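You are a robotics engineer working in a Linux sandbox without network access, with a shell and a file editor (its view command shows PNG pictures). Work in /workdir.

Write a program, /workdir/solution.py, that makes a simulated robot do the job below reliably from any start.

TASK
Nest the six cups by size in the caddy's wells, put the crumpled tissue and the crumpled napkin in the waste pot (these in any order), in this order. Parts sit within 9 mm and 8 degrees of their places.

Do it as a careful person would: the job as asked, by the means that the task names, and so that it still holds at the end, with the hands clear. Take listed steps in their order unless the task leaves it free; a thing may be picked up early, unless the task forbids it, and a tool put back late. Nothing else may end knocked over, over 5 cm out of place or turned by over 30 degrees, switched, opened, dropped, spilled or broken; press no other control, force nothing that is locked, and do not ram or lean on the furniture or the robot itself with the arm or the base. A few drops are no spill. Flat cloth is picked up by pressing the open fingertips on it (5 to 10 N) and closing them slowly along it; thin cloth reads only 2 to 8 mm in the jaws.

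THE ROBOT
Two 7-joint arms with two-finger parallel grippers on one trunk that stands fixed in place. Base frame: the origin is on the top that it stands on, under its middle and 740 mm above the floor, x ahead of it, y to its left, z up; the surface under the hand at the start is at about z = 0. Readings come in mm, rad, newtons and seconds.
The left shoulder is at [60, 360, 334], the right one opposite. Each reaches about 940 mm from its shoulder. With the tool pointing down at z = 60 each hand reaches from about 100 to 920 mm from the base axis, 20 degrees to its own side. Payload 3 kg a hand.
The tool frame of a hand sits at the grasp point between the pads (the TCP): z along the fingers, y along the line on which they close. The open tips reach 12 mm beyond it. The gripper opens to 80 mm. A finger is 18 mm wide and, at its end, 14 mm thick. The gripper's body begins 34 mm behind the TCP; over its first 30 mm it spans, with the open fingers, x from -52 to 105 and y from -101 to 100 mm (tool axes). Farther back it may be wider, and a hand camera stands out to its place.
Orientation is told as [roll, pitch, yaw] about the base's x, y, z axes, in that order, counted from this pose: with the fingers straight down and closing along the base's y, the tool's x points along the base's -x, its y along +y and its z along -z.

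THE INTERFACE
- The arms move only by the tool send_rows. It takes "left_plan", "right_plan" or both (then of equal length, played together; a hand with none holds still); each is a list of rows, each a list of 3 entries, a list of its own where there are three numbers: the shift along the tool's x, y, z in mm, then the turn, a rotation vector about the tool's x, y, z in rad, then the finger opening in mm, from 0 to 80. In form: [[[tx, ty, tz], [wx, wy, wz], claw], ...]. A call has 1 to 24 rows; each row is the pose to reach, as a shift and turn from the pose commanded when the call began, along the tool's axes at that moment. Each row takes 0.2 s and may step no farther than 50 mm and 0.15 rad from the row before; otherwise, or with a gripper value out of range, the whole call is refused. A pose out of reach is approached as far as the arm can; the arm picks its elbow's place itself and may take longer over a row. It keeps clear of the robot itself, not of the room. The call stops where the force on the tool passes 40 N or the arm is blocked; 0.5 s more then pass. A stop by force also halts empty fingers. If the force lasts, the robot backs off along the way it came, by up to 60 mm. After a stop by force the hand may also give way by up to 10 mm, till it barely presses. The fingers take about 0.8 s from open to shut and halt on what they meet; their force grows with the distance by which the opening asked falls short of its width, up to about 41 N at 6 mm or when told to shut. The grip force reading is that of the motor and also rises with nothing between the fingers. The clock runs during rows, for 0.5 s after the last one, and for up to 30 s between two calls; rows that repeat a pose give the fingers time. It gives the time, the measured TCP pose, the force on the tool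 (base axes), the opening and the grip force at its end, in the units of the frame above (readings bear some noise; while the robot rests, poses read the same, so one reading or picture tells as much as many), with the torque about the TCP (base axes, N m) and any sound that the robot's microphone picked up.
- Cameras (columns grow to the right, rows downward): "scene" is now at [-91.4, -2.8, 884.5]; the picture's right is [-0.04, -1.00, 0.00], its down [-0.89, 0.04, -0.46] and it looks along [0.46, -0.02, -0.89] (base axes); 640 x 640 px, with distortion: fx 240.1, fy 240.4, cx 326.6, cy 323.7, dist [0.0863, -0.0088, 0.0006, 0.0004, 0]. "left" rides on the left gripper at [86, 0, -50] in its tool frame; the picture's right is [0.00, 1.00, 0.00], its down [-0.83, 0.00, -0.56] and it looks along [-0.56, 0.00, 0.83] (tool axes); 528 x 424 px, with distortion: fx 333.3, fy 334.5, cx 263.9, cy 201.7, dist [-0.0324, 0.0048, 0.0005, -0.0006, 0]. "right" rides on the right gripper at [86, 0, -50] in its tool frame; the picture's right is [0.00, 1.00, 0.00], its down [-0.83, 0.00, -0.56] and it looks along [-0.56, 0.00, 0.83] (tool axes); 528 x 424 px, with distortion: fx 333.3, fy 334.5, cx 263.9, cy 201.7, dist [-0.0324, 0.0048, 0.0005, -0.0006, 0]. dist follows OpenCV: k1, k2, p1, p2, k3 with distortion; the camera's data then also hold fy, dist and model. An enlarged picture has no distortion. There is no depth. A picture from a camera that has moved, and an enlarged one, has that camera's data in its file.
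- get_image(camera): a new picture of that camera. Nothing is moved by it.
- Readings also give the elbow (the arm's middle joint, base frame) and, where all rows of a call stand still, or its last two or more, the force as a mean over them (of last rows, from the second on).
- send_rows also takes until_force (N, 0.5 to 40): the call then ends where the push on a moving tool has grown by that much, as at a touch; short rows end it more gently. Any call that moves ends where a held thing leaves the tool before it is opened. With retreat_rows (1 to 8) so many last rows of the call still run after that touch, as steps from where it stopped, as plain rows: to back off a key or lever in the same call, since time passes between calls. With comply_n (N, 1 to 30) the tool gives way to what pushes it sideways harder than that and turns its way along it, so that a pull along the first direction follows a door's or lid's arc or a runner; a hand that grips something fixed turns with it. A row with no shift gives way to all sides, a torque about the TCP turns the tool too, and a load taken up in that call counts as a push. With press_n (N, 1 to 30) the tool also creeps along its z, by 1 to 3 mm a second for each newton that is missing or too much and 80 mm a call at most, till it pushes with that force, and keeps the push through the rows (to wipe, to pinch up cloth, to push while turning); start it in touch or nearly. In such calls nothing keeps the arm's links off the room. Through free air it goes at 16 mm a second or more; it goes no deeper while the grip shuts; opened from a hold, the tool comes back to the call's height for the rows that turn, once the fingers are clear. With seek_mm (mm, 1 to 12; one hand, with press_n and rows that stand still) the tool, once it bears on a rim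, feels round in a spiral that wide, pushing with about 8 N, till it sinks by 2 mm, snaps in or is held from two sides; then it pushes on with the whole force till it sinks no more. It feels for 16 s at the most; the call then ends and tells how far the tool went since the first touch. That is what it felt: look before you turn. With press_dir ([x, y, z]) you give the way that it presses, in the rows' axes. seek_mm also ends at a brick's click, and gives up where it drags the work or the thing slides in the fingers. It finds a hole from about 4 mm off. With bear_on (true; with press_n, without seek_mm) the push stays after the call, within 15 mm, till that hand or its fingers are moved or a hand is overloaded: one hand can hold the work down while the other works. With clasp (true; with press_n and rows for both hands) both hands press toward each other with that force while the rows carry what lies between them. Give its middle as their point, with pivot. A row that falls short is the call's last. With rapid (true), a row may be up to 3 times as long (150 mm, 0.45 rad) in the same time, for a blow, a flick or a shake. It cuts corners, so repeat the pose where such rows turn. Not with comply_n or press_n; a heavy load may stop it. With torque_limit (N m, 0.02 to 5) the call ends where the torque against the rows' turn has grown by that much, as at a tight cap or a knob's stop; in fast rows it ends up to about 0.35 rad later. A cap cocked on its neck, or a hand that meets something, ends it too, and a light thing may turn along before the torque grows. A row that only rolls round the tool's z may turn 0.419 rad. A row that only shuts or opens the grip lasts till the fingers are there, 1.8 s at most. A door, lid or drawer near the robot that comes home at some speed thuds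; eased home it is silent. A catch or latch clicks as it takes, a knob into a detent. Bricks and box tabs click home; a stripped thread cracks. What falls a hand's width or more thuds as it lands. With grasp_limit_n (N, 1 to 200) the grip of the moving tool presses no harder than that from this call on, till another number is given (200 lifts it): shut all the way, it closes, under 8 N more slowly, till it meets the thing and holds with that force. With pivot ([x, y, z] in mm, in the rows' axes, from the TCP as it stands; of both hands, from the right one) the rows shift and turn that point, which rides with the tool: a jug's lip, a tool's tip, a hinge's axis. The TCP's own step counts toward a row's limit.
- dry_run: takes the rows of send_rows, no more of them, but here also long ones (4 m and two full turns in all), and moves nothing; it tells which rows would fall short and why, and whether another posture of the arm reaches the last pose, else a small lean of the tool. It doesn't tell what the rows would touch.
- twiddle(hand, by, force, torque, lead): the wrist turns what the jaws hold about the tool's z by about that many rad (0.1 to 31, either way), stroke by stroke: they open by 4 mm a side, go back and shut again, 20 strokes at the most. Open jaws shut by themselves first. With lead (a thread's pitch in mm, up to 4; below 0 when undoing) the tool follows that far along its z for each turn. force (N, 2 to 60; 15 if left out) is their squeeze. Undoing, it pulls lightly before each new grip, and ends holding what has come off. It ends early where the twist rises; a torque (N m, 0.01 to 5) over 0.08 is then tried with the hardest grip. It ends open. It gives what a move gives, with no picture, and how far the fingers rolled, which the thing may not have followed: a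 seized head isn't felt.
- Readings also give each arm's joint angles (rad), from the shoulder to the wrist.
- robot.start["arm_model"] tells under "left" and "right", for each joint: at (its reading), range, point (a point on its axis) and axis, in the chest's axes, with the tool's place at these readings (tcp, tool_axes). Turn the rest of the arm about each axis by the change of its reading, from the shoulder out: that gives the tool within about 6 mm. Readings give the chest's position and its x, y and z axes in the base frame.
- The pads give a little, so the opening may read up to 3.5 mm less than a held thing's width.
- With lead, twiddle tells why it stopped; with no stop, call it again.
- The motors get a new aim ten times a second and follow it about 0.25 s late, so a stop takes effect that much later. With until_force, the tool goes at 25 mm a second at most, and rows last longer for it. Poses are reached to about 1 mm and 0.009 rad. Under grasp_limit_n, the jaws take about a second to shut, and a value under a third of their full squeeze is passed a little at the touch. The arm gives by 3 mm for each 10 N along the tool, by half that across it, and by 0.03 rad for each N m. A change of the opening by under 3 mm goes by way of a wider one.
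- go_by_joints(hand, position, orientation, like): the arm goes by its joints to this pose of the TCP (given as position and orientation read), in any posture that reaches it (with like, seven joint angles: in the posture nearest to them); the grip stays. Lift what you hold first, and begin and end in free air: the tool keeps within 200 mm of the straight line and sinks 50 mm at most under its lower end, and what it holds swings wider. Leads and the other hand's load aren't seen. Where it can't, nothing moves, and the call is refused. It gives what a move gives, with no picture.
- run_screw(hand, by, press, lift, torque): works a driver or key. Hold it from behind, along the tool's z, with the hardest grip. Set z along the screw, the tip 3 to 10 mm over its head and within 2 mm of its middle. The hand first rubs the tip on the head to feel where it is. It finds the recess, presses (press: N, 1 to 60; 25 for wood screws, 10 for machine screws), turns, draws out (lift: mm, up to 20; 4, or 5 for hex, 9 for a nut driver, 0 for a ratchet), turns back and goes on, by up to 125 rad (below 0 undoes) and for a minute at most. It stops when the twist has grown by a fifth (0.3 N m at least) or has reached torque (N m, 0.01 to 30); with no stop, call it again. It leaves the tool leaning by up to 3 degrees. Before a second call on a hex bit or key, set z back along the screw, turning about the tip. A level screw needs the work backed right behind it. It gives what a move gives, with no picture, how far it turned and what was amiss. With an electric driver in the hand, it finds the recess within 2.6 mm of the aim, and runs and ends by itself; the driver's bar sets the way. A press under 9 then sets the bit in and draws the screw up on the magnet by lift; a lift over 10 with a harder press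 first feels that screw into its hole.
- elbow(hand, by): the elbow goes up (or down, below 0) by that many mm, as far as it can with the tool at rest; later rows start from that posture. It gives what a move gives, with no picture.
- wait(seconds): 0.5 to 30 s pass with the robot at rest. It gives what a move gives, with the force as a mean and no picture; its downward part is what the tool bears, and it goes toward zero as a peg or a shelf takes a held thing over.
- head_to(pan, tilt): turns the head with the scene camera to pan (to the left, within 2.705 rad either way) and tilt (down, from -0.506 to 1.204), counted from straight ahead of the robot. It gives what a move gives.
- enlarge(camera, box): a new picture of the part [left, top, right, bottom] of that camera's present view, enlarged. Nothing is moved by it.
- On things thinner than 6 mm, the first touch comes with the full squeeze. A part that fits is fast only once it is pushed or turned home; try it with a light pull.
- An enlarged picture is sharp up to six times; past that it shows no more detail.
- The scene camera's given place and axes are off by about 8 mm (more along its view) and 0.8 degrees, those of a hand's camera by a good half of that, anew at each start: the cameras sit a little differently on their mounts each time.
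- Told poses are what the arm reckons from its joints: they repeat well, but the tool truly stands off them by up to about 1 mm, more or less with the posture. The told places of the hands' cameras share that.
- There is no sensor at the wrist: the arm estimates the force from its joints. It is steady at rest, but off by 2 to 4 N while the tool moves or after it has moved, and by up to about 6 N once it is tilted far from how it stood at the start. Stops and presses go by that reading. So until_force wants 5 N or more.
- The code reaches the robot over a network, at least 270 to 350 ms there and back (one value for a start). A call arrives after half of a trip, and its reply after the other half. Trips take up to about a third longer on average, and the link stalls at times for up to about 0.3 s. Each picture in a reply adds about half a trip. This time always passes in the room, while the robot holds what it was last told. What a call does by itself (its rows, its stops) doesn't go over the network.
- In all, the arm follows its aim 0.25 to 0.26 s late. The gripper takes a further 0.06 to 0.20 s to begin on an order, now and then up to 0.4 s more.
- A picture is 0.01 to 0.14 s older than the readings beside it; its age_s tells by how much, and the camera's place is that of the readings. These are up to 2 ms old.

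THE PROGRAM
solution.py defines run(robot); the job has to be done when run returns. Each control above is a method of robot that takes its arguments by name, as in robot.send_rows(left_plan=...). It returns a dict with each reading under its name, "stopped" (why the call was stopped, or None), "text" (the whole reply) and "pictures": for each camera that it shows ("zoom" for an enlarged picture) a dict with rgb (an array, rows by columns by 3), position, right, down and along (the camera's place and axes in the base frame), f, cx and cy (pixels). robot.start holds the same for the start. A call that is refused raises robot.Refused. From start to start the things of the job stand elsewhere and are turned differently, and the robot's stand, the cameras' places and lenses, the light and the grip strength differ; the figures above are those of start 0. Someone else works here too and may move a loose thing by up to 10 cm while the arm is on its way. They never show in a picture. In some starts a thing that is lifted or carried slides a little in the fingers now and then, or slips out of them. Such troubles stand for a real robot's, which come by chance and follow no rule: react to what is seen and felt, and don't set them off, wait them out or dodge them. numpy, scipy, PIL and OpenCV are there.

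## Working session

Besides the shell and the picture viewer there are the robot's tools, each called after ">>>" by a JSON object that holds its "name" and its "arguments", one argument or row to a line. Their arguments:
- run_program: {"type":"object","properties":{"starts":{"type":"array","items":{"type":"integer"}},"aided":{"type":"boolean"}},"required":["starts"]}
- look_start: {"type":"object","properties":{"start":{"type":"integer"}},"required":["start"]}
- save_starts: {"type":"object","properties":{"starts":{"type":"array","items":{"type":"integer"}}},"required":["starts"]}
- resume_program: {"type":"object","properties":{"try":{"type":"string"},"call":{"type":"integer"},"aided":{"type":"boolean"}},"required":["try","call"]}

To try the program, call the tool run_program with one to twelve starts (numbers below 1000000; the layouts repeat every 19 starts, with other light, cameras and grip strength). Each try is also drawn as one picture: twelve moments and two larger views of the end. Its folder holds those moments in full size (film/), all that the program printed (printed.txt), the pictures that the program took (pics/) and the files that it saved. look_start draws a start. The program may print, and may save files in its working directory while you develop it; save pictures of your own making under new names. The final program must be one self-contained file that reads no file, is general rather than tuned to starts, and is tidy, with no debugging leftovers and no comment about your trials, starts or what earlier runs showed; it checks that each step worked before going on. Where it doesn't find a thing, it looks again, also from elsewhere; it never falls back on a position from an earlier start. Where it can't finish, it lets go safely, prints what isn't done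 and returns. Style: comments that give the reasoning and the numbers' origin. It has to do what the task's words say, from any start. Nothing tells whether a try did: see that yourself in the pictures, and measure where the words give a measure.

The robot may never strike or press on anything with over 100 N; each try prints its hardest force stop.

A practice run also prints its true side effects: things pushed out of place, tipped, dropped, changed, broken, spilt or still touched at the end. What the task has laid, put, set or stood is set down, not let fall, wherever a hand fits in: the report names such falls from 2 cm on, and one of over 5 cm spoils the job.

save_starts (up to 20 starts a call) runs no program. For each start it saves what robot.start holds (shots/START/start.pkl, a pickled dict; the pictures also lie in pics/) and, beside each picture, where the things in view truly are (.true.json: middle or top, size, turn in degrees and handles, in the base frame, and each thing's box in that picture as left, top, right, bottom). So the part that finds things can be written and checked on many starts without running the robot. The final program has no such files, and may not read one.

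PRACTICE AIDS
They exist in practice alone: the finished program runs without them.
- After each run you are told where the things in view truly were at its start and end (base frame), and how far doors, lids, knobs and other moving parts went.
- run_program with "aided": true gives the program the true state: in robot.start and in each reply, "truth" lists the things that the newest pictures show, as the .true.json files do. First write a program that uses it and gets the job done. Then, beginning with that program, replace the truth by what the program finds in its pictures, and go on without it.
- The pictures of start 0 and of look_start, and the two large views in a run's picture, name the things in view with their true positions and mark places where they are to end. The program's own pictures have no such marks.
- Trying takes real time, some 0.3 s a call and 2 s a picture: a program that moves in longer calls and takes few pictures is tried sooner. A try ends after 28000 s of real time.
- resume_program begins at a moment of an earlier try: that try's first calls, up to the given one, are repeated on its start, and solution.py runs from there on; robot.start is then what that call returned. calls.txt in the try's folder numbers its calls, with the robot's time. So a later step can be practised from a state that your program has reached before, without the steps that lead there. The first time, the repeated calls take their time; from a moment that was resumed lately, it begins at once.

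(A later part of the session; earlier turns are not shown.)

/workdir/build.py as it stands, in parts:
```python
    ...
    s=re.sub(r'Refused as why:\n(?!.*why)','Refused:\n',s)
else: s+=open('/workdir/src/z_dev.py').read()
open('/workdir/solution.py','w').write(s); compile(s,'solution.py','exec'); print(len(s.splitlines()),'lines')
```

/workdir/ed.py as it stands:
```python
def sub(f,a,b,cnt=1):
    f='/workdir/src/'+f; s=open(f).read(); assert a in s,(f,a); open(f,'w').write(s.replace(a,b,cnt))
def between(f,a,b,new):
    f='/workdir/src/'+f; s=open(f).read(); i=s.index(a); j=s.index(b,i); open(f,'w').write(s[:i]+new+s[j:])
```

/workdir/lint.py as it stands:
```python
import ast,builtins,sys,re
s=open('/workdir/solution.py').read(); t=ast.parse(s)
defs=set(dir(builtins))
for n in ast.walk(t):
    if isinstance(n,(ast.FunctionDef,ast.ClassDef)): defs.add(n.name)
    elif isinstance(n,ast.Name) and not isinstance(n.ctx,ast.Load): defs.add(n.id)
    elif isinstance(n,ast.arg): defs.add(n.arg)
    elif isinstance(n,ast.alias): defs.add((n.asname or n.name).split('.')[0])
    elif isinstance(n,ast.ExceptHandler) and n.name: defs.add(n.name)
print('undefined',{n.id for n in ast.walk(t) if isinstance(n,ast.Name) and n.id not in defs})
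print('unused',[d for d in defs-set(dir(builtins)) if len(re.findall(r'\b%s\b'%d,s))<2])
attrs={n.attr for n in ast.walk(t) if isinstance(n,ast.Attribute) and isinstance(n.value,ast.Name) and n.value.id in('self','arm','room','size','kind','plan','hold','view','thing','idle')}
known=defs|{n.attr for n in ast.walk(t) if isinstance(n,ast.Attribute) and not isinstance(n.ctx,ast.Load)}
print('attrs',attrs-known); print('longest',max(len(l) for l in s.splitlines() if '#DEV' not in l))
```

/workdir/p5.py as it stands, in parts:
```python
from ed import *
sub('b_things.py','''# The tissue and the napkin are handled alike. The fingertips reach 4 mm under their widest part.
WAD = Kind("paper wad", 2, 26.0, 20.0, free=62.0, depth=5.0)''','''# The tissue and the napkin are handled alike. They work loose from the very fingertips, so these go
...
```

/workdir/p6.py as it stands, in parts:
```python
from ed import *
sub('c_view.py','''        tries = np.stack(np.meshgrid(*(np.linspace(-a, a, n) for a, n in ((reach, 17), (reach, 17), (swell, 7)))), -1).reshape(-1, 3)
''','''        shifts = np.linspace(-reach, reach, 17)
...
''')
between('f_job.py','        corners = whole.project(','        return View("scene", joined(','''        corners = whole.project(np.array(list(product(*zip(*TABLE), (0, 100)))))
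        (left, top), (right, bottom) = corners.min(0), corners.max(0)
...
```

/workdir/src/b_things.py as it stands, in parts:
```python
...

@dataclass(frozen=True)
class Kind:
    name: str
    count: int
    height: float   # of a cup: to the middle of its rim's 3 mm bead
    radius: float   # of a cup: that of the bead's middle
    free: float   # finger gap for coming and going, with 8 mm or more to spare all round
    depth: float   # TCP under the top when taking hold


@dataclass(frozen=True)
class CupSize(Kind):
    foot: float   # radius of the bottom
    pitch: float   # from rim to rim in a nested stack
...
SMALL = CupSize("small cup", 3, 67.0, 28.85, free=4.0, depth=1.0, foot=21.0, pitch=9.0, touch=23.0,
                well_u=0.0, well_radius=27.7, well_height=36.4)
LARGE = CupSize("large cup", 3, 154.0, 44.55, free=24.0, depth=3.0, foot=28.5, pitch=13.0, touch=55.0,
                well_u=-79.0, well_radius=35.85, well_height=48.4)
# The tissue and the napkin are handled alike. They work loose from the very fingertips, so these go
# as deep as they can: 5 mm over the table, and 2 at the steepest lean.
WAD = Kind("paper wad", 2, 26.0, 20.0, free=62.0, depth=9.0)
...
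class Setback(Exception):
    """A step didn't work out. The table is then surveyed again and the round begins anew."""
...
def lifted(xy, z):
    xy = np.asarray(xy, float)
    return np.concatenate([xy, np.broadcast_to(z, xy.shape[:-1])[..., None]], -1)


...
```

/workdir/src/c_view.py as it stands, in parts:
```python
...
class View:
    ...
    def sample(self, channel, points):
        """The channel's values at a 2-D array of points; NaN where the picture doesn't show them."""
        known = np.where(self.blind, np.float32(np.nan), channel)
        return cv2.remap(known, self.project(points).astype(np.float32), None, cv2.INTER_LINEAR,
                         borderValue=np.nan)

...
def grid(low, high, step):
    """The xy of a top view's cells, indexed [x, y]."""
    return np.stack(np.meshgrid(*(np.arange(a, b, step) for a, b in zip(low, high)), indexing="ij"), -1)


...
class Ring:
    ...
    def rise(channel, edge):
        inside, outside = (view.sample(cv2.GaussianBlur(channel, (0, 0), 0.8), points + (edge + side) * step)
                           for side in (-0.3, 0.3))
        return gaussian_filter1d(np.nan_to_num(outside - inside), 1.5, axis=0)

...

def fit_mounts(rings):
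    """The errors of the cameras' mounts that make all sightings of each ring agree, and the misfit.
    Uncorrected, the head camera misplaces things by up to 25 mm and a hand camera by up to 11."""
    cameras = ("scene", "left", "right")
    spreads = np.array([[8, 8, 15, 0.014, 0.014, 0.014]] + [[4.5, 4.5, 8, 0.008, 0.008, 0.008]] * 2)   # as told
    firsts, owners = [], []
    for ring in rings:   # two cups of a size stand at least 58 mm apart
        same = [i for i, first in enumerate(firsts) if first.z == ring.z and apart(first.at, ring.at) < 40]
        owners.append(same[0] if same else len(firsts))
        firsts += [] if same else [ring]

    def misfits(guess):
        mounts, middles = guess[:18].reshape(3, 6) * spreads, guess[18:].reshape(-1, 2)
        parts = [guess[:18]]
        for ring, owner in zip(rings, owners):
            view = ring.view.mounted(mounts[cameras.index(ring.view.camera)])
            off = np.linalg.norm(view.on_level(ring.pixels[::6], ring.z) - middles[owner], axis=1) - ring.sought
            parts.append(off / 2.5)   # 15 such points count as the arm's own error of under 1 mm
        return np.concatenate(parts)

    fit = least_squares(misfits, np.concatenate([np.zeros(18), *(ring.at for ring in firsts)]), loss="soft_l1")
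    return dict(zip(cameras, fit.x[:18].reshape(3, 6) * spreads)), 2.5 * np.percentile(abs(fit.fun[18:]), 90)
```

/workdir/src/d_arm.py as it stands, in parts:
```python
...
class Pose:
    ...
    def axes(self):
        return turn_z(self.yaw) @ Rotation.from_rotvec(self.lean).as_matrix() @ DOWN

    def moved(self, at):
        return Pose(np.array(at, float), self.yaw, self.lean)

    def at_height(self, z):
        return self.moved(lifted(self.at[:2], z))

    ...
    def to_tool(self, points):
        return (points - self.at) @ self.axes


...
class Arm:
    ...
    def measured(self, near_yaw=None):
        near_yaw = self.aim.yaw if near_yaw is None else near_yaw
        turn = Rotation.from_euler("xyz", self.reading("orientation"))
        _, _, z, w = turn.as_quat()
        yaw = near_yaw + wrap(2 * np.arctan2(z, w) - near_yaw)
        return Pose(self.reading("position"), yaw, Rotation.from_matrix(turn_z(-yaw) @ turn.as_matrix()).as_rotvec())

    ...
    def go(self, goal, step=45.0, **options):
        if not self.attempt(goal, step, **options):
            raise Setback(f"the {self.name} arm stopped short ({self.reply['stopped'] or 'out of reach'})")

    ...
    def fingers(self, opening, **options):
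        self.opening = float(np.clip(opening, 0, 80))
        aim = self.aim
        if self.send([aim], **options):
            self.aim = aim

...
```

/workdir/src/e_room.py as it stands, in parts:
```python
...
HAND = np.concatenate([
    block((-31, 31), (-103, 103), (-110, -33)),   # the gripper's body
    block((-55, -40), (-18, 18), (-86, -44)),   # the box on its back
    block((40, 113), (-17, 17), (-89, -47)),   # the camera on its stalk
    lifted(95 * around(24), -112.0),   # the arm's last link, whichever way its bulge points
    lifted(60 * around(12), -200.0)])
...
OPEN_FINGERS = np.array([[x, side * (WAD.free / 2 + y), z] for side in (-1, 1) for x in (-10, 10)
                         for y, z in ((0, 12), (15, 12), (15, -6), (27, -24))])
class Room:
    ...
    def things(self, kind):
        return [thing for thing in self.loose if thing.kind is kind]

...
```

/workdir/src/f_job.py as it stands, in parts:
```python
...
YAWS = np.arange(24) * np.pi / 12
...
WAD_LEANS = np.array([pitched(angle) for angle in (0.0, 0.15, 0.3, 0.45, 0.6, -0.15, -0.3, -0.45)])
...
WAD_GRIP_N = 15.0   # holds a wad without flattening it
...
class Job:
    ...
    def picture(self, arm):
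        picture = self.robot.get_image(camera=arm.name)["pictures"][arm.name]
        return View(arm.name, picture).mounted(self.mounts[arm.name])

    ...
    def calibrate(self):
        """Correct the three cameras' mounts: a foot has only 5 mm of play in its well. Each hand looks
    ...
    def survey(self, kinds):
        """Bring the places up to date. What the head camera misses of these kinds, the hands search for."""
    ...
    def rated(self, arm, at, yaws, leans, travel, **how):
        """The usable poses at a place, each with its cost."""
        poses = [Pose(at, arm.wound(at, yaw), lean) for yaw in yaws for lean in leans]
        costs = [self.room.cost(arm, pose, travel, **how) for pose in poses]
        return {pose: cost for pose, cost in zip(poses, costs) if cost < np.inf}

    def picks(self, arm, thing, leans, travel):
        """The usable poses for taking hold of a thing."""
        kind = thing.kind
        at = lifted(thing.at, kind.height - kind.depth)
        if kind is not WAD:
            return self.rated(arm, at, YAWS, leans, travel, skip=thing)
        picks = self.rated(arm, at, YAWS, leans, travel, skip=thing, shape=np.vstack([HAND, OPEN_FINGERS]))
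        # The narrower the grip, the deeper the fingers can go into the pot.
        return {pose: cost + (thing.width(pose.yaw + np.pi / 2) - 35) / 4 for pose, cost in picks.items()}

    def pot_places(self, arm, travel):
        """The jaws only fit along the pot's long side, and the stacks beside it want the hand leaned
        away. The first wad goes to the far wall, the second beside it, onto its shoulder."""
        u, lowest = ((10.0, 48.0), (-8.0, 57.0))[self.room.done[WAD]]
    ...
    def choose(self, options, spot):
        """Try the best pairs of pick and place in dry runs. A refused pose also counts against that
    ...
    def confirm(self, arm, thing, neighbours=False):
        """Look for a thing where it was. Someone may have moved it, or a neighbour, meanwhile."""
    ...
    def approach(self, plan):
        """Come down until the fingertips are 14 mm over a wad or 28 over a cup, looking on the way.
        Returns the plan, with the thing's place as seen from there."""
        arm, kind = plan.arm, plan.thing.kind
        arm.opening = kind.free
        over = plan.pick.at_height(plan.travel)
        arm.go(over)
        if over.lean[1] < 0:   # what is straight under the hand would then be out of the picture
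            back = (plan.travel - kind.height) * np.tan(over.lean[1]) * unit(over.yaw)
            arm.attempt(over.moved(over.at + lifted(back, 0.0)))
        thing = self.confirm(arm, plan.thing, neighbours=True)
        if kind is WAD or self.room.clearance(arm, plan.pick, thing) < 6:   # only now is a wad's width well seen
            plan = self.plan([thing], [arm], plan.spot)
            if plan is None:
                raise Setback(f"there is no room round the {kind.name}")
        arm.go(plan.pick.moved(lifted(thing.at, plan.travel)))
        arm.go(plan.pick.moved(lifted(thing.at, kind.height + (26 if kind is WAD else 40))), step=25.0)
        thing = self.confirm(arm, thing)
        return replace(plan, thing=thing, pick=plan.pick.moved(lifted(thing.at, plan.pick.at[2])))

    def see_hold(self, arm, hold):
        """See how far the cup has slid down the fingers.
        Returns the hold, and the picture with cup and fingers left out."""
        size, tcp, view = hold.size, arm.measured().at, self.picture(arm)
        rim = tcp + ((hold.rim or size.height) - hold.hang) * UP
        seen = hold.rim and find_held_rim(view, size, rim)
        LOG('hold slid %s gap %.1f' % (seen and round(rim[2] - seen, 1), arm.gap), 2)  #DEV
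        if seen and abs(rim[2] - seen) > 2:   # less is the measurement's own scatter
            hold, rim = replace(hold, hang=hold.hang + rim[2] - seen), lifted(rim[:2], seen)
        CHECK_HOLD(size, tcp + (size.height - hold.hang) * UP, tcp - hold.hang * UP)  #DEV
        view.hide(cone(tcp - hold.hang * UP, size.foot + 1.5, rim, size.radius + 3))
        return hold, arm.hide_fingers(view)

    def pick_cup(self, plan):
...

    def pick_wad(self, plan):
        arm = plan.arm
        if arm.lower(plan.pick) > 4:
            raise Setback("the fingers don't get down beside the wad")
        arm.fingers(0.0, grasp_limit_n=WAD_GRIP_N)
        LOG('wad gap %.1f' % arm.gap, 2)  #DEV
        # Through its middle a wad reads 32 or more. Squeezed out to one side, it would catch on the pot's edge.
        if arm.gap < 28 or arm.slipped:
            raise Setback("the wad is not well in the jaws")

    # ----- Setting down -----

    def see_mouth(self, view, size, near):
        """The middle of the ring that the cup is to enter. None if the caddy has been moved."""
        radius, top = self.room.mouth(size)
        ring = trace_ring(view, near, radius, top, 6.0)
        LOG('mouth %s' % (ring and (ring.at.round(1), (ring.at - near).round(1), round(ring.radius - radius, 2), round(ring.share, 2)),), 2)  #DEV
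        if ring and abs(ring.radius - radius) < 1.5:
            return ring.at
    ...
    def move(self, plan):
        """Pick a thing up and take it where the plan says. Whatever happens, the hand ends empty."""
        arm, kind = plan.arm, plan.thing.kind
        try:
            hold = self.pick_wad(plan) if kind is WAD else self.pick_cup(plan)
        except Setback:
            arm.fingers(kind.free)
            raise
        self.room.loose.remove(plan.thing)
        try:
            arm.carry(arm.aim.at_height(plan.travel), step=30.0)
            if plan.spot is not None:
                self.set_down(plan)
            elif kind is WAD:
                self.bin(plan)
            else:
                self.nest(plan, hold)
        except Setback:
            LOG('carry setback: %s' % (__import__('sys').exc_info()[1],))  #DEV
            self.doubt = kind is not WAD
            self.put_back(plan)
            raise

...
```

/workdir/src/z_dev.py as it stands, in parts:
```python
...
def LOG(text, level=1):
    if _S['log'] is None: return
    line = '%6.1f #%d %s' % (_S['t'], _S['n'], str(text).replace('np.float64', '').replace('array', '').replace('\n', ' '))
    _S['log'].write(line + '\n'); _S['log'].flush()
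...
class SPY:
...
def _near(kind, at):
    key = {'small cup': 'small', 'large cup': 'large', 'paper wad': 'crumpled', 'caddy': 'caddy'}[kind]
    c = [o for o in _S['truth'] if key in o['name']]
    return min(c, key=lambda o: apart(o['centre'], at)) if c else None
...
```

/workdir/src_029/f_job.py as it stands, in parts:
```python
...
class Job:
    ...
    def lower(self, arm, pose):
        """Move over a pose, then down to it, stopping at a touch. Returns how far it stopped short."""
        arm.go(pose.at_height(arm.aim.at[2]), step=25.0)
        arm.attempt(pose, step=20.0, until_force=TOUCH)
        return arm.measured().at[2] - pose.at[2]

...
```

View /workdir/m.png

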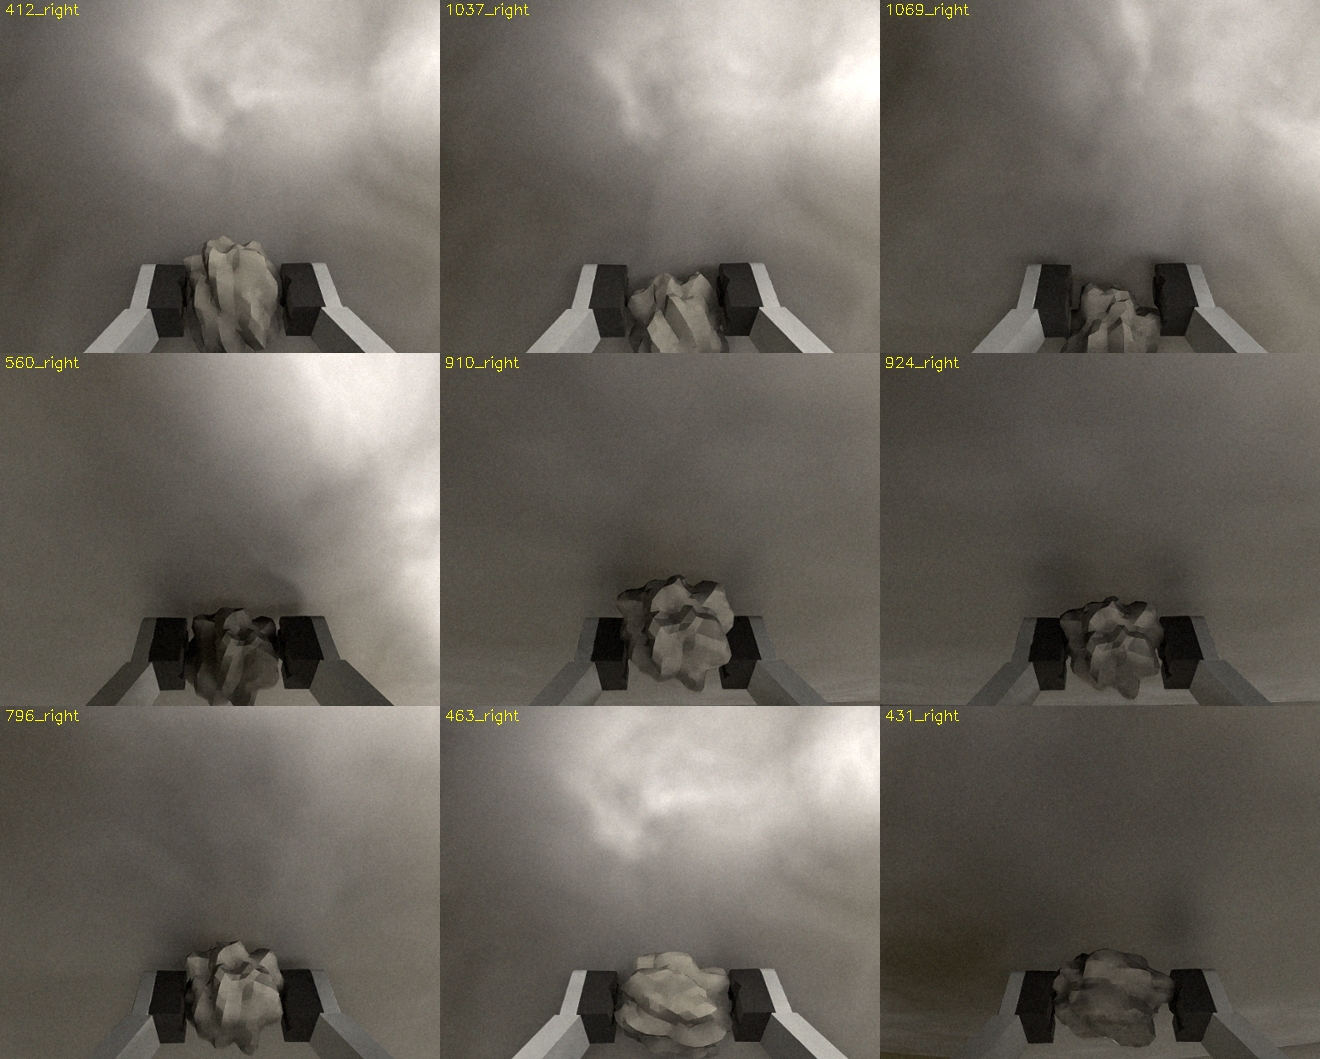

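```bash
cd /workdir && for d in runs/03[3-6]_* runs/046_*; do echo "$(basename $d): $(grep -h 'wad gap\|pot gap\|left the tool;' $d/log.txt | grep -v 'short [lr]\|etback' | sed 's/.*wad gap /| /; s/.*pot gap \([0-9.]*\) z \([0-9.]*\) short \([-0-9.]*\)/> \1 z\2 s\3/; s/.*STOP.*/LOST/' | tr '\n' ' ')"; done
```

```text
033_start0: 
033_start3: 
033_start6: 
033_start9: 
034_start100: 
035_start101: | 36.4 > 36.1 z49.8 s-0.7 | 32.4 > 32.2 z59.9 s2.9 
035_start102: | 33.8 > 32.5 z53.0 s-0.1 | 32.0 > 32.0 z60.9 s3.9 
035_start103: | 37.5 > 37.5 z53.1 s0.2 | 32.7 > 32.7 z57.0 s0.1 
035_start105: | 33.8 > 33.0 z48.1 s0.3 | 40.3 > 40.0 z62.1 s0.3 
035_start108: | 32.4 > 32.4 z53.3 s0.6 | 39.6 > 39.6 z62.1 s0.2 
035_start130: | 34.0 > 34.0 z53.0 s0.0 | 38.9 > 38.9 z57.1 s0.3 
036_start106: | 32.6 > 32.6 z48.2 s0.4 | 33.9 > 33.8 z58.3 s1.3 
036_start110: | 35.6 > 35.6 z49.7 s-0.2 | 38.6 > 38.4 z59.0 s2.0 
036_start113: | 35.3 > 34.3 z53.0 s0.0 | 32.3 > 32.3 z56.9 s-0.3 
036_start119: | 32.7 > 32.7 z47.9 s-0.3 | 38.0 > 37.7 z63.8 s6.8 
036_start200: | 34.4 > 32.2 z53.3 s0.6 | 40.3 > 40.3 z61.9 s-0.2 
036_start201: | 32.6 > 32.6 z47.8 s-0.4 | 38.0 > 37.3 z61.1 s4.1 
036_start202: | 33.2 > 33.2 z48.1 s0.2 | 40.8 LOST 
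036_start203: | 32.5 > 32.5 z52.9 s-0.2 | 38.5 > 38.5 z61.9 s-0.3 
036_start204: | 32.8 > 32.7 z48.0 s0.0 | 32.6 > 32.5 z60.4 s3.4 
036_start205: | 34.4 > 34.4 z48.9 s-0.0 | 38.9 > 38.9 z57.4 s0.4 
036_start206: | 35.3 > 35.3 z53.1 s0.3 | 38.8 > 38.8 z57.3 s0.6 
036_start207: | 35.5 > 35.5 z53.0 s0.1 | 33.1 > 32.9 z57.8 s1.5 
046_start208: | 32.8 > 32.8 z47.9 s-0.3 | 35.1 > 35.1 z57.2 s0.5 
046_start209: | 34.3 > 34.3 z53.0 s0.1 | 31.7 > 31.7 z57.0 s0.1 
046_start210: | 34.6 > 34.3 z53.1 s0.2 | 33.9 > 33.6 z57.2 s0.5 
046_start211: | 36.7 > 35.9 z53.1 s0.2 | 33.1 > 32.8 z57.3 s0.6 
046_start212: | 35.0 > 35.0 z53.0 s-0.1 | 32.6 > 32.5 z57.4 s0.7 
046_start213: | 37.0 > 37.0 z53.2 s0.5 | 38.8 > 39.0 z56.5 s-1.0 
046_start214: | 33.3 > 33.3 z48.1 s0.0 | 38.1 > 38.1 z62.6 s1.3 
046_start215: | 33.7 > 33.5 z53.2 s0.4 | 36.4 > 36.4 z62.0 s-0.1 
046_start217: | 38.0 > 38.0 z53.0 s0.0 | 34.8 > 30.6 z57.0 s-0.1 
046_start221: | 33.3 > 33.0 z48.2 s0.5 | 31.7 LOST 
046_start223: | 34.5 > 34.5 z49.2 s0.4 | 33.6 > 33.6 z56.9 s-0.3 
046_start225: | 34.1 > 34.1 z53.0 s0.1 | 39.0 > 39.0 z56.9 s-0.3 
```

```bash
cd /workdir && cp -r src src_p6 && cat > p7.py <<'EOF'
from ed import *
sub('b_things.py','''    depth: float   # TCP under the top when taking hold


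@dataclass(frozen=True)
class CupSize(Kind):
''','''

@dataclass(frozen=True)
class CupSize(Kind):
    depth: float   # TCP under the rim when taking hold
''')
between('b_things.py','# The tissue and the napkin are handled alike.','ORDER =','''WAD = Kind("paper wad", 2, 26.0, 20.0, free=62.0)   # the tissue and the napkin are handled alike
''')
sub('c_view.py','''def fit_mounts(rings):''','''def likeness(before, after, at):
    """How alike two pictures from the same place show the creases round a point, up to 1. They may have
    shifted by 8 to the side, which is how closing jaws centre a thing, and by 3 across that."""
    cells = at + grid([-15, -20], [15, 20], 0.5) @ after.axes[[1, 0]]
    old, new = (np.nan_to_num(view.sample(cv2.GaussianBlur(view.light, (0, 0), 1.5)
                                          - cv2.GaussianBlur(view.light, (0, 0), 8.0), cells)) for view in (before, after))
    return cv2.matchTemplate(old, new[6:-6, 16:-16], cv2.TM_CCOEFF_NORMED).max()


def fit_mounts(rings):''')
between('f_job.py','        at = lifted(thing.at, kind.height - kind.depth)\n        if kind is not WAD:','        # The narrower the grip','''        if kind is not WAD:
            return self.rated(arm, lifted(thing.at, kind.height - kind.depth), YAWS, leans, travel, skip=thing)
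        picks, shape = {}, np.vstack([HAND, OPEN_FINGERS])
        for lean in leans:
            # The deeper the grip, the farther a wad can slide in it. So the fingertips, which reach
            # 12 beyond the TCP and are 18 wide, come down to 2.5 over the table.
            at = lifted(thing.at, 2.5 + 12 * np.cos(lean[1]) + 9 * np.sin(abs(lean[1])))
            picks |= self.rated(arm, at, YAWS, [lean], travel, skip=thing, shape=shape)
''')
sub('f_job.py','''        """Come down until the fingertips are 14 mm over a wad or 28 over a cup, looking on the way.
        Returns the plan, with the thing's place as seen from there."""
''','''        """Come over a thing with open fingers, and look at it and its neighbours. Returns the mended plan."""
''')
between('f_job.py','        arm.go(plan.pick.moved(lifted(thing.at, plan.travel)))','    def see_hold','''        arm.go(plan.pick.moved(lifted(thing.at, plan.travel)))
        return self.take_aim(replace(plan, thing=thing))

    def take_aim(self, plan):
        """Look at the thing with the fingertips 14 mm over a wad or 28 over a cup.
        Returns the plan, with the thing's place as seen from there."""
        arm, kind = plan.arm, plan.thing.kind
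        arm.go(plan.pick.moved(lifted(plan.thing.at, kind.height + (26 if kind is WAD else 40))), step=25.0)
        thing = self.confirm(arm, plan.thing)
        return replace(plan, thing=thing, pick=plan.pick.moved(lifted(thing.at, plan.pick.at[2])))

''')
between('f_job.py','    def pick_wad(self, plan):','    # ----- Setting down','''    def pick_wad(self, plan):
        """Closing jaws may turn a wad to its flat sides and roll it to the pads' edge, where the least
        slide would lose it. It is then taken anew where it has settled. Returns the mended plan."""
        arm = plan.arm
        for _ in range(3):
            if arm.lower(plan.pick) > 4:
                raise Setback("the fingers don't get down beside the wad")
            before = self.picture(arm)
            arm.fingers(0.0, grasp_limit_n=WAD_GRIP_N)
            alike = likeness(before, self.picture(arm), lifted(plan.thing.at, WAD.height / 2))
            LOG('wad gap %.1f alike %.2f %s' % (arm.gap, alike, CHECK_GRIP(arm)), 2)  #DEV
            if alike > 0.6 and arm.gap > 28 and not arm.slipped:   # through its middle a wad reads 31 or more
                return plan
            arm.fingers(WAD.free)
            plan = self.take_aim(plan)
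        raise Setback("the wad is not well in the jaws")

''')
sub('f_job.py','''            hold = self.pick_wad(plan) if kind is WAD else self.pick_cup(plan)
''','''            plan, hold = (self.pick_wad(plan), None) if kind is WAD else (plan, self.pick_cup(plan))
''')
open('/workdir/src/z_dev.py','a').write('''def CHECK_GRIP(arm):
    p = arm.measured(); o = _near('paper wad', p.at)
    if not o: return ''
    t = p.to_tool(np.array(o['centre']))
    return 'true %s [%3.0f %3.0f y%4.0f t%3.0f] lean %.2f z %.1f' % (o['name'][9:], t[0], t[2], (o['yaw'] - np.degrees(p.yaw) + 90) % 180 - 90, o['tilt'], p.lean[1], p.at[2])
''')
EOF
python3 p7.py && cat > x12.py <<'EOF'

def run(robot):
    robot = SPY(robot); job = Job(robot); rng = np.random.default_rng(1)
    job.calibrate()
    for side in (1, -1):
        for i in range(9):
            try:
                if i == 0 or bad: job.survey({SMALL, LARGE, WAD})
                bad = False
                thing = max(job.room.things(WAD), key=lambda t: side * t.at[1])
                options = []
                for arm in (job.arms if i == 0 else [arm]):
                    picks = job.picks(arm, thing, WAD_LEANS, 250.)
                    picks = {p: c + rng.uniform(0, 3) for p, c in picks.items()}
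                    options.append((arm, thing, 250., picks, picks))
                plan = job.choose(options, None)
                if plan is None: LOG('no plan'); break
                arm = plan.arm; arm.opening = 62.; arm.go(plan.pick.at_height(250))
                plan = job.pick_wad(job.take_aim(plan))
                arm.fingers(62.); plan = job.take_aim(plan); arm.rise(250.)
            except Setback as why:
                LOG('Setback %s' % why); bad = True; arm.fingers(62.); arm.rise(250.)
EOF
./xb.sh x12.py; python3 lint.py
```

```text
1505 lines
undefined set()
unused ['__getattr__']
attrs set()
longest 257
```

>>> {"name": "run_program", "arguments": {
  "starts": [0,1,2,4,9,11,14,17,202,221],
  "aided": true
}}

```text
start 0: the program ran to its end; ended at 483 s after 290 calls; force stops 0; side effects: none; picture: runs/052_start0/film.png
truly, at the start (base frame, mm): cup caddy middle [268.0, 17.0, 35.0], turned -105.0 degrees; small used cup middle [232.0, -232.0, 34.0], turned 120.0 degrees; small used cup middle [483.0, 203.0, 34.0], turned -9.0 degrees; small used cup middle [417.0, -82.0, 34.0], turned -69.0 degrees; large used cup middle [273.0, 249.0, 78.0], turned 168.0 degrees; large used cup middle [445.0, 329.0, 78.0], turned 38.0 degrees; large used cup middle [427.0, -258.0, 78.0], turned -11.0 degrees; crumpled tissue middle [282.0, -323.0, 14.0], turned 74.0 degrees; waste pot top [247.0, -61.0, 14.0], turned -105.0 degrees; crumpled napkin middle [263.0, 416.0, 12.0], turned -51.0 degrees
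truly, at the end (base frame, mm): cup caddy middle [268.0, 17.0, 35.0], turned -105.0 degrees; small used cup middle [232.0, -232.0, 34.0], turned 120.0 degrees; small used cup middle [483.0, 203.0, 34.0], turned -9.0 degrees; small used cup middle [417.0, -82.0, 34.0], turned -69.0 degrees; large used cup middle [273.0, 249.0, 78.0], turned 168.0 degrees; large used cup middle [445.0, 329.0, 78.0], turned 38.0 degrees; large used cup middle [427.0, -258.0, 78.0], turned -11.0 degrees; crumpled tissue middle [288.0, -309.0, 14.0], turned 72.0 degrees; waste pot top [247.0, -61.0, 14.0], turned -105.0 degrees; crumpled napkin middle [259.0, 420.0, 12.0], turned -54.0 degrees

start 1: the program ran to its end; ended at 458 s after 287 calls; force stops 0; side effects: none; picture: runs/052_start1/film.png
truly, at the start (base frame, mm): cup caddy middle [325.0, -100.0, 35.0], turned -90.0 degrees; small used cup middle [167.0, -220.0, 34.0], turned 20.0 degrees; small used cup middle [591.0, -97.0, 34.0], turned 71.0 degrees; small used cup middle [444.0, -240.0, 34.0], turned -76.0 degrees; large used cup middle [163.0, 124.0, 78.0], turned -160.0 degrees; large used cup middle [533.0, 105.0, 78.0], turned 142.0 degrees; large used cup middle [340.0, -310.0, 78.0], turned -84.0 degrees; crumpled tissue middle [310.0, -413.0, 14.0], turned 25.0 degrees; waste pot top [325.0, -181.0, 14.0], turned -90.0 degrees; crumpled napkin middle [298.0, 326.0, 12.0], turned 133.0 degrees
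truly, at the end (base frame, mm): cup caddy middle [325.0, -100.0, 35.0], turned -90.0 degrees; small used cup middle [167.0, -220.0, 34.0], turned 20.0 degrees; small used cup middle [591.0, -97.0, 34.0], turned 71.0 degrees; small used cup middle [444.0, -240.0, 34.0], turned -76.0 degrees; large used cup middle [163.0, 124.0, 78.0], turned -160.0 degrees; large used cup middle [533.0, 105.0, 78.0], turned 142.0 degrees; large used cup middle [340.0, -310.0, 78.0], turned -84.0 degrees; crumpled tissue middle [311.0, -413.0, 14.0], turned 26.0 degrees; waste pot top [325.0, -181.0, 14.0], turned -90.0 degrees; crumpled napkin middle [296.0, 321.0, 12.0], turned 133.0 degrees

start 2: the program ran to its end; ended at 502 s after 291 calls; force stops 0; side effects: none; picture: runs/052_start2/film.png
truly, at the start (base frame, mm): cup caddy middle [314.0, -122.0, 35.0], turned -94.0 degrees; small used cup middle [191.0, -242.0, 34.0], turned -31.0 degrees; small used cup middle [532.0, -53.0, 34.0], turned 80.0 degrees; small used cup middle [442.0, -85.0, 34.0], turned -173.0 degrees; large used cup middle [208.0, 155.0, 78.0], turned 44.0 degrees; large used cup middle [475.0, 122.0, 78.0], turned 106.0 degrees; large used cup middle [488.0, -292.0, 78.0], turned 83.0 degrees; crumpled tissue middle [352.0, -359.0, 14.0], turned -58.0 degrees; waste pot top [308.0, -203.0, 14.0], turned -94.0 degrees; crumpled napkin middle [387.0, 287.0, 12.0], turned -100.0 degrees
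truly, at the end (base frame, mm): cup caddy middle [314.0, -122.0, 35.0], turned -94.0 degrees; small used cup middle [191.0, -242.0, 34.0], turned -31.0 degrees; small used cup middle [532.0, -53.0, 34.0], turned 80.0 degrees; small used cup middle [442.0, -85.0, 34.0], turned -173.0 degrees; large used cup middle [208.0, 155.0, 78.0], turned 44.0 degrees; large used cup middle [488.0, -292.0, 78.0], turned 83.0 degrees; crumpled tissue middle [351.0, -361.0, 14.0], turned -55.0 degrees; waste pot top [308.0, -203.0, 14.0], turned -94.0 degrees

start 4: the program ran to its end; ended at 453 s after 295 calls; force stops 0; side effects: none; picture: runs/052_start4/film.png
truly, at the start (base frame, mm): cup caddy middle [312.0, -26.0, 35.0], turned -114.0 degrees; small used cup middle [111.0, -125.0, 34.0], turned 1.0 degrees; small used cup middle [557.0, -3.0, 34.0], turned -108.0 degrees; small used cup middle [513.0, -135.0, 34.0], turned 75.0 degrees; large used cup middle [132.0, 98.0, 78.0], turned 74.0 degrees; large used cup middle [502.0, 182.0, 78.0], turned -177.0 degrees; large used cup middle [394.0, -298.0, 78.0], turned -29.0 degrees; crumpled tissue middle [256.0, -205.0, 14.0], turned -140.0 degrees; waste pot top [279.0, -100.0, 14.0], turned -114.0 degrees; crumpled napkin middle [233.0, 301.0, 12.0], turned -124.0 degrees
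truly, at the end (base frame, mm): cup caddy middle [312.0, -26.0, 35.0], turned -114.0 degrees; small used cup middle [111.0, -125.0, 34.0], turned 1.0 degrees; small used cup middle [557.0, -3.0, 34.0], turned -108.0 degrees; small used cup middle [513.0, -135.0, 34.0], turned 75.0 degrees; large used cup middle [132.0, 98.0, 78.0], turned 74.0 degrees; large used cup middle [502.0, 182.0, 78.0], turned -177.0 degrees; large used cup middle [394.0, -298.0, 78.0], turned -29.0 degrees; crumpled tissue middle [255.0, -205.0, 14.0], turned -138.0 degrees; waste pot top [279.0, -100.0, 14.0], turned -114.0 degrees; crumpled napkin middle [234.0, 299.0, 12.0], turned -123.0 degrees

start 9: the program ran to its end; ended at 450 s after 284 calls; force stops 0; side effects: none; picture: runs/052_start9/film.png
truly, at the start (base frame, mm): cup caddy middle [227.0, -39.0, 35.0], turned -94.0 degrees; small used cup middle [246.0, -251.0, 34.0], turned 82.0 degrees; small used cup middle [599.0, 18.0, 34.0], turned -10.0 degrees; small used cup middle [395.0, -7.0, 34.0], turned -177.0 degrees; large used cup middle [331.0, 190.0, 78.0], turned 168.0 degrees; large used cup middle [516.0, 264.0, 78.0], turned 152.0 degrees; large used cup middle [417.0, -206.0, 78.0], turned -99.0 degrees; crumpled tissue middle [378.0, -348.0, 14.0], turned 72.0 degrees; waste pot top [222.0, -119.0, 14.0], turned -94.0 degrees; crumpled napkin middle [366.0, 322.0, 12.0], turned 118.0 degrees
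truly, at the end (base frame, mm): cup caddy middle [227.0, -39.0, 35.0], turned -94.0 degrees; small used cup middle [246.0, -251.0, 34.0], turned 82.0 degrees; small used cup middle [599.0, 18.0, 34.0], turned -10.0 degrees; small used cup middle [395.0, -7.0, 34.0], turned -177.0 degrees; large used cup middle [331.0, 190.0, 78.0], turned 168.0 degrees; large used cup middle [516.0, 264.0, 78.0], turned 152.0 degrees; large used cup middle [417.0, -206.0, 78.0], turned -99.0 degrees; crumpled tissue middle [393.0, -336.0, 14.0], turned 89.0 degrees; waste pot top [222.0, -119.0, 14.0], turned -94.0 degrees; crumpled napkin middle [366.0, 322.0, 12.0], turned 115.0 degrees

start 11: the program ran to its end; ended at 452 s after 285 calls; force stops 0; side effects: none; picture: runs/052_start11/film.png
truly, at the start (base frame, mm): cup caddy middle [293.0, 50.0, 35.0], turned -93.0 degrees; small used cup middle [151.0, -154.0, 34.0], turned 28.0 degrees; small used cup middle [477.0, 50.0, 34.0], turned 132.0 degrees; small used cup middle [495.0, -171.0, 34.0], turned 106.0 degrees; large used cup middle [355.0, 306.0, 78.0], turned -111.0 degrees; large used cup middle [579.0, 200.0, 78.0], turned -122.0 degrees; large used cup middle [384.0, -171.0, 78.0], turned 95.0 degrees; crumpled tissue middle [435.0, -353.0, 14.0], turned 149.0 degrees; waste pot top [289.0, -31.0, 14.0], turned -93.0 degrees; crumpled napkin middle [344.0, 429.0, 12.0], turned -90.0 degrees
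truly, at the end (base frame, mm): cup caddy middle [293.0, 50.0, 35.0], turned -93.0 degrees; small used cup middle [151.0, -154.0, 34.0], turned 28.0 degrees; small used cup middle [477.0, 50.0, 34.0], turned 132.0 degrees; small used cup middle [495.0, -171.0, 34.0], turned 106.0 degrees; large used cup middle [355.0, 306.0, 78.0], turned -111.0 degrees; large used cup middle [579.0, 200.0, 78.0], turned -122.0 degrees; large used cup middle [384.0, -171.0, 78.0], turned 95.0 degrees; crumpled tissue middle [437.0, -353.0, 14.0], turned 146.0 degrees; waste pot top [289.0, -31.0, 14.0], turned -93.0 degrees; crumpled napkin middle [362.0, 412.0, 12.0], turned -87.0 degrees

start 14: the program ran to its end; ended at 463 s after 286 calls; force stops 0; side effects: none; picture: runs/052_start14/film.png
truly, at the start (base frame, mm): cup caddy middle [231.0, -133.0, 35.0], turned -36.0 degrees; small used cup middle [224.0, -341.0, 34.0], turned 109.0 degrees; small used cup middle [469.0, -69.0, 34.0], turned -145.0 degrees; small used cup middle [569.0, -144.0, 34.0], turned 97.0 degrees; large used cup middle [329.0, 111.0, 78.0], turned -176.0 degrees; large used cup middle [570.0, 113.0, 78.0], turned -99.0 degrees; large used cup middle [443.0, -308.0, 78.0], turned 109.0 degrees; crumpled tissue middle [437.0, -421.0, 14.0], turned 63.0 degrees; waste pot top [296.0, -181.0, 14.0], turned -36.0 degrees; crumpled napkin middle [356.0, 299.0, 12.0], turned -36.0 degrees
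truly, at the end (base frame, mm): cup caddy middle [231.0, -133.0, 35.0], turned -36.0 degrees; small used cup middle [224.0, -341.0, 34.0], turned 109.0 degrees; small used cup middle [469.0, -69.0, 34.0], turned -145.0 degrees; small used cup middle [569.0, -144.0, 34.0], turned 97.0 degrees; large used cup middle [329.0, 111.0, 78.0], turned -176.0 degrees; large used cup middle [570.0, 113.0, 78.0], turned -99.0 degrees; large used cup middle [443.0, -308.0, 78.0], turned 109.0 degrees; crumpled tissue middle [447.0, -413.0, 14.0], turned 55.0 degrees; waste pot top [296.0, -181.0, 14.0], turned -36.0 degrees; crumpled napkin middle [359.0, 304.0, 12.0], turned -36.0 degrees

start 17: the program ran to its end; ended at 485 s after 294 calls; force stops 0; side effects: none; picture: runs/052_start17/film.png
truly, at the start (base frame, mm): cup caddy middle [250.0, -13.0, 35.0], turned -90.0 degrees; small used cup middle [264.0, -269.0, 34.0], turned -131.0 degrees; small used cup middle [389.0, 78.0, 34.0], turned 80.0 degrees; small used cup middle [426.0, -93.0, 34.0], turned -105.0 degrees; large used cup middle [143.0, 216.0, 78.0], turned -38.0 degrees; large used cup middle [280.0, 220.0, 78.0], turned -88.0 degrees; large used cup middle [390.0, -243.0, 78.0], turned 144.0 degrees; crumpled tissue middle [404.0, -361.0, 14.0], turned 156.0 degrees; waste pot top [250.0, -94.0, 14.0], turned -90.0 degrees; crumpled napkin middle [457.0, 344.0, 12.0], turned -39.0 degrees
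truly, at the end (base frame, mm): cup caddy middle [250.0, -13.0, 35.0], turned -90.0 degrees; small used cup middle [264.0, -269.0, 34.0], turned -131.0 degrees; small used cup middle [389.0, 78.0, 34.0], turned 80.0 degrees; small used cup middle [426.0, -93.0, 34.0], turned -105.0 degrees; large used cup middle [143.0, 216.0, 78.0], turned -38.0 degrees; large used cup middle [280.0, 220.0, 78.0], turned -88.0 degrees; large used cup middle [390.0, -243.0, 78.0], turned 144.0 degrees; crumpled tissue middle [423.0, -400.0, 14.0], turned -78.0 degrees; waste pot top [250.0, -94.0, 14.0], turned -90.0 degrees; crumpled napkin middle [456.0, 356.0, 12.0], turned -37.0 degrees

start 202: the program ran to its end; ended at 290 s after 170 calls; force stops 0; side effects: none; picture: runs/052_start202/film.png
truly, at the start (base frame, mm): cup caddy middle [260.0, -37.0, 35.0], turned 42.0 degrees; small used cup middle [182.0, -237.0, 34.0], turned 68.0 degrees; small used cup middle [600.0, 14.0, 34.0], turned 149.0 degrees; small used cup middle [478.0, 11.0, 34.0], turned -113.0 degrees; large used cup middle [195.0, 250.0, 78.0], turned 151.0 degrees; large used cup middle [346.0, 179.0, 78.0], turned -163.0 degrees; large used cup middle [364.0, -316.0, 78.0], turned 149.0 degrees; crumpled tissue middle [232.0, -329.0, 14.0], turned -153.0 degrees; waste pot top [319.0, 18.0, 14.0], turned 42.0 degrees; crumpled napkin middle [426.0, 335.0, 12.0], turned -103.0 degrees
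truly, at the end (base frame, mm): cup caddy middle [260.0, -37.0, 35.0], turned 42.0 degrees; small used cup middle [182.0, -237.0, 34.0], turned 68.0 degrees; small used cup middle [600.0, 14.0, 34.0], turned 149.0 degrees; small used cup middle [478.0, 11.0, 34.0], turned -113.0 degrees; large used cup middle [195.0, 250.0, 78.0], turned 151.0 degrees; large used cup middle [346.0, 179.0, 78.0], turned -163.0 degrees; large used cup middle [364.0, -316.0, 78.0], turned 149.0 degrees; crumpled tissue middle [232.0, -329.0, 14.0], turned -153.0 degrees; waste pot top [319.0, 18.0, 14.0], turned 42.0 degrees; crumpled napkin middle [447.0, 323.0, 12.0], turned -110.0 degrees

start 221: the program ran to its end; ended at 299 s after 171 calls; force stops 0; side effects: none; picture: runs/052_start221/film.png
truly, at the start (base frame, mm): cup caddy middle [260.0, -37.0, 35.0], turned 42.0 degrees; small used cup middle [182.0, -237.0, 34.0], turned 68.0 degrees; small used cup middle [600.0, 14.0, 34.0], turned 149.0 degrees; small used cup middle [478.0, 11.0, 34.0], turned -113.0 degrees; large used cup middle [195.0, 250.0, 78.0], turned 151.0 degrees; large used cup middle [346.0, 178.0, 78.0], turned -163.0 degrees; large used cup middle [363.0, -316.0, 78.0], turned 149.0 degrees; crumpled tissue middle [232.0, -329.0, 14.0], turned -153.0 degrees; waste pot top [319.0, 17.0, 14.0], turned 42.0 degrees; crumpled napkin middle [426.0, 335.0, 12.0], turned -103.0 degrees
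truly, at the end (base frame, mm): cup caddy middle [260.0, -37.0, 35.0], turned 42.0 degrees; small used cup middle [182.0, -237.0, 34.0], turned 68.0 degrees; small used cup middle [600.0, 14.0, 34.0], turned 149.0 degrees; small used cup middle [478.0, 11.0, 34.0], turned -113.0 degrees; large used cup middle [195.0, 250.0, 78.0], turned 151.0 degrees; large used cup middle [346.0, 178.0, 78.0], turned -163.0 degrees; large used cup middle [363.0, -316.0, 78.0], turned 149.0 degrees; crumpled tissue middle [232.0, -329.0, 14.0], turned -153.0 degrees; waste pot top [319.0, 17.0, 14.0], turned 42.0 degrees; crumpled napkin middle [438.0, 326.0, 12.0], turned -110.0 degrees
```

```bash
cd /workdir; grep -h "alike" runs/052_*/log.txt | wc -l; grep -H "alike" runs/052_*/log.txt | sed 's/runs.052_start//; s/.log.txt: *[0-9.]* / /' | sort -k7 -n | awk 'NR<=45 || NR%12==0'; grep -H "Setback\|no plan\|STOP" runs/052_*/log.txt | cut -c1-200
```

```text
163
17 #289 wad gap 0.0 alike 0.23 true tissue [ 27  -5 y  -3 t  0] lean -0.30 z 16.7
17 #213 wad gap 31.1 alike 0.24 true tissue [-12  -1 y -17 t  1] lean 0.30 z 16.7
14 #94 wad gap 34.8 alike 0.78 true napkin [ -0   3 y  -7 t  0] lean 0.15 z 14.9
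1 #134 wad gap 33.6 alike 0.80 true napkin [ -3   2 y  13 t  0] lean 0.00 z 14.1
1 #160 wad gap 33.6 alike 0.80 true napkin [ -1   2 y  13 t  0] lean 0.00 z 14.5
202 #159 wad gap 32.9 alike 0.80 true napkin [ -3   4 y  10 t  0] lean 0.45 z 17.2
14 #159 wad gap 32.9 alike 0.82 true napkin [ -0   2 y   9 t  0] lean -0.01 z 14.3
14 #255 wad gap 32.9 alike 0.82 true tissue [  3   2 y  -4 t  1] lean -0.45 z 16.7
0 #66 wad gap 36.6 alike 0.83 true napkin [ -2   4 y  68 t  1] lean 0.45 z 16.8
14 #120 wad gap 35.1 alike 0.83 true napkin [ -2   3 y -22 t  0] lean 0.15 z 15.4
14 #133 wad gap 34.8 alike 0.83 true napkin [ -2   4 y  -6 t  0] lean 0.15 z 16.0
2 #194 wad gap 34.8 alike 0.83 true tissue [ -0   2 y -27 t  1] lean 0.15 z 15.6
14 #146 wad gap 35.1 alike 0.84 true napkin [ -2   3 y -21 t  0] lean 0.15 z 15.7
2 #274 wad gap 34.5 alike 0.85 true tissue [ -1   2 y -25 t  0] lean 0.15 z 15.7
4 #187 wad gap 38.4 alike 0.85 true tissue [  1   1 y -49 t  0] lean 0.00 z 14.8
1 #147 wad gap 34.2 alike 0.86 true napkin [ -2   3 y  -1 t  0] lean -0.00 z 14.5
2 #181 wad gap 34.8 alike 0.86 true tissue [ -1   2 y -28 t  0] lean 0.14 z 15.8
202 #120 wad gap 33.2 alike 0.86 true napkin [ -3   4 y  13 t  0] lean 0.15 z 16.0
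9 #241 wad gap 35.9 alike 0.86 true tissue [  0   3 y -36 t  1] lean 0.30 z 17.0
1 #108 wad gap 33.6 alike 0.87 true napkin [ -2   3 y  14 t  0] lean -0.15 z 14.8
1 #82 wad gap 34.2 alike 0.87 true napkin [ -2   3 y  -1 t  0] lean -0.00 z 14.6
14 #107 wad gap 34.8 alike 0.87 true napkin [ -1   3 y  -6 t  0] lean 0.00 z 14.6
2 #248 wad gap 34.5 alike 0.87 true tissue [  1   2 y -26 t  0] lean 0.15 z 15.7
2 #80 wad gap 33.0 alike 0.87 true napkin [ -3   3 y   5 t  0] lean 0.15 z 15.5
202 #146 wad gap 32.9 alike 0.87 true napkin [ -3   4 y  10 t  0] lean 0.30 z 16.9
221 #68 wad gap 33.3 alike 0.87 true napkin [  1   5 y  12 t  0] lean 0.30 z 16.7
4 #213 wad gap 38.4 alike 0.87 true tissue [  1   2 y -49 t  0] lean -0.15 z 15.8
4 #239 wad gap 38.4 alike 0.87 true tissue [  1   1 y -48 t  0] lean 0.00 z 15.0
11 #105 wad gap 37.6 alike 0.88 true napkin [ -2   5 y  48 t  0] lean 0.45 z 17.5
11 #66 wad gap 37.4 alike 0.88 true napkin [ -3   4 y  46 t  0] lean 0.45 z 16.7
14 #67 wad gap 35.5 alike 0.88 true napkin [ -1   3 y -37 t  0] lean -0.01 z 14.5
2 #235 wad gap 34.5 alike 0.88 true tissue [  1   2 y -26 t  0] lean 0.15 z 16.0
2 #287 wad gap 34.5 alike 0.88 true tissue [  2   0 y -25 t  0] lean 0.00 z 14.5
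202 #68 wad gap 33.2 alike 0.88 true napkin [ -3   4 y  13 t  0] lean 0.30 z 16.8
221 #94 wad gap 33.0 alike 0.88 true napkin [  3   4 y   9 t  0] lean 0.15 z 15.5
9 #267 wad gap 35.2 alike 0.88 true tissue [ -1   3 y -32 t  0] lean 0.30 z 16.8
0 #159 wad gap 36.6 alike 0.89 true napkin [ -2   5 y  66 t  0] lean 0.45 z 16.9
0 #79 wad gap 36.6 alike 0.89 true napkin [ -1   4 y  67 t  0] lean 0.30 z 16.2
11 #131 wad gap 37.6 alike 0.89 true napkin [ -2   5 y  48 t  0] lean 0.45 z 17.6
11 #53 wad gap 37.4 alike 0.89 true napkin [ -3   5 y  45 t  0] lean 0.45 z 17.3
17 #131 wad gap 32.9 alike 0.89 true napkin [ -0   4 y   8 t  0] lean 0.15 z 15.6
17 #221 wad gap 33.6 alike 0.89 true tissue [ -1   3 y -17 t  0] lean 0.29 z 16.9
2 #106 wad gap 34.2 alike 0.89 true napkin [ -3   3 y  19 t  0] lean 0.15 z 15.7
2 #134 wad gap 33.3 alike 0.89 true napkin [ -2   3 y   3 t  0] lean 0.15 z 15.6
2 #162 wad gap 33.3 alike 0.89 true napkin [ -2   3 y   2 t  0] lean 0.15 z 15.5
2 #67 wad gap 33.0 alike 0.89 true napkin [ -4   4 y   5 t  0] lean 0.30 z 16.8
0 #119 wad gap 36.6 alike 0.90 true napkin [ -2   5 y  67 t  0] lean 0.45 z 17.3
11 #215 wad gap 33.2 alike 0.91 true tissue [ -3   1 y  -3 t  0] lean 0.15 z 15.2
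221 #160 wad gap 32.6 alike 0.91 true napkin [ -3   4 y  10 t  0] lean -0.15 z 15.2
4 #98 wad gap 38.1 alike 0.92 true napkin [ -2   5 y  86 t  0] lean 0.60 z 17.7
17 #144 wad gap 34.6 alike 0.93 true napkin [ -1   3 y  -7 t  0] lean 0.15 z 15.5
11 #268 wad gap 36.1 alike 0.94 true tissue [ -3   1 y  11 t  0] lean 0.15 z 15.8
1 #231 wad gap 39.8 alike 0.95 true tissue [ -1   3 y  85 t  0] lean 0.45 z 17.5
14 #177 wad gap 39.6 alike 0.96 true tissue [ -2   3 y -72 t  0] lean 0.60 z 17.9
2 #221 wad gap 34.8 alike 0.97 true tissue [  1   2 y -27 t  0] lean -0.15 z 15.7
runs/052_start17/log.txt: 349.7 #212 STOP send_rows stopped in row 1 (right hand): the held thing left the tool; the commanded pose is now the measured one
runs/052_start17/log.txt: 480.4 #292 Setback the paper wad is no longer where it was
runs/052_start202/log.txt: 288.8 #170 no plan
runs/052_start221/log.txt: 297.8 #171 no plan
```

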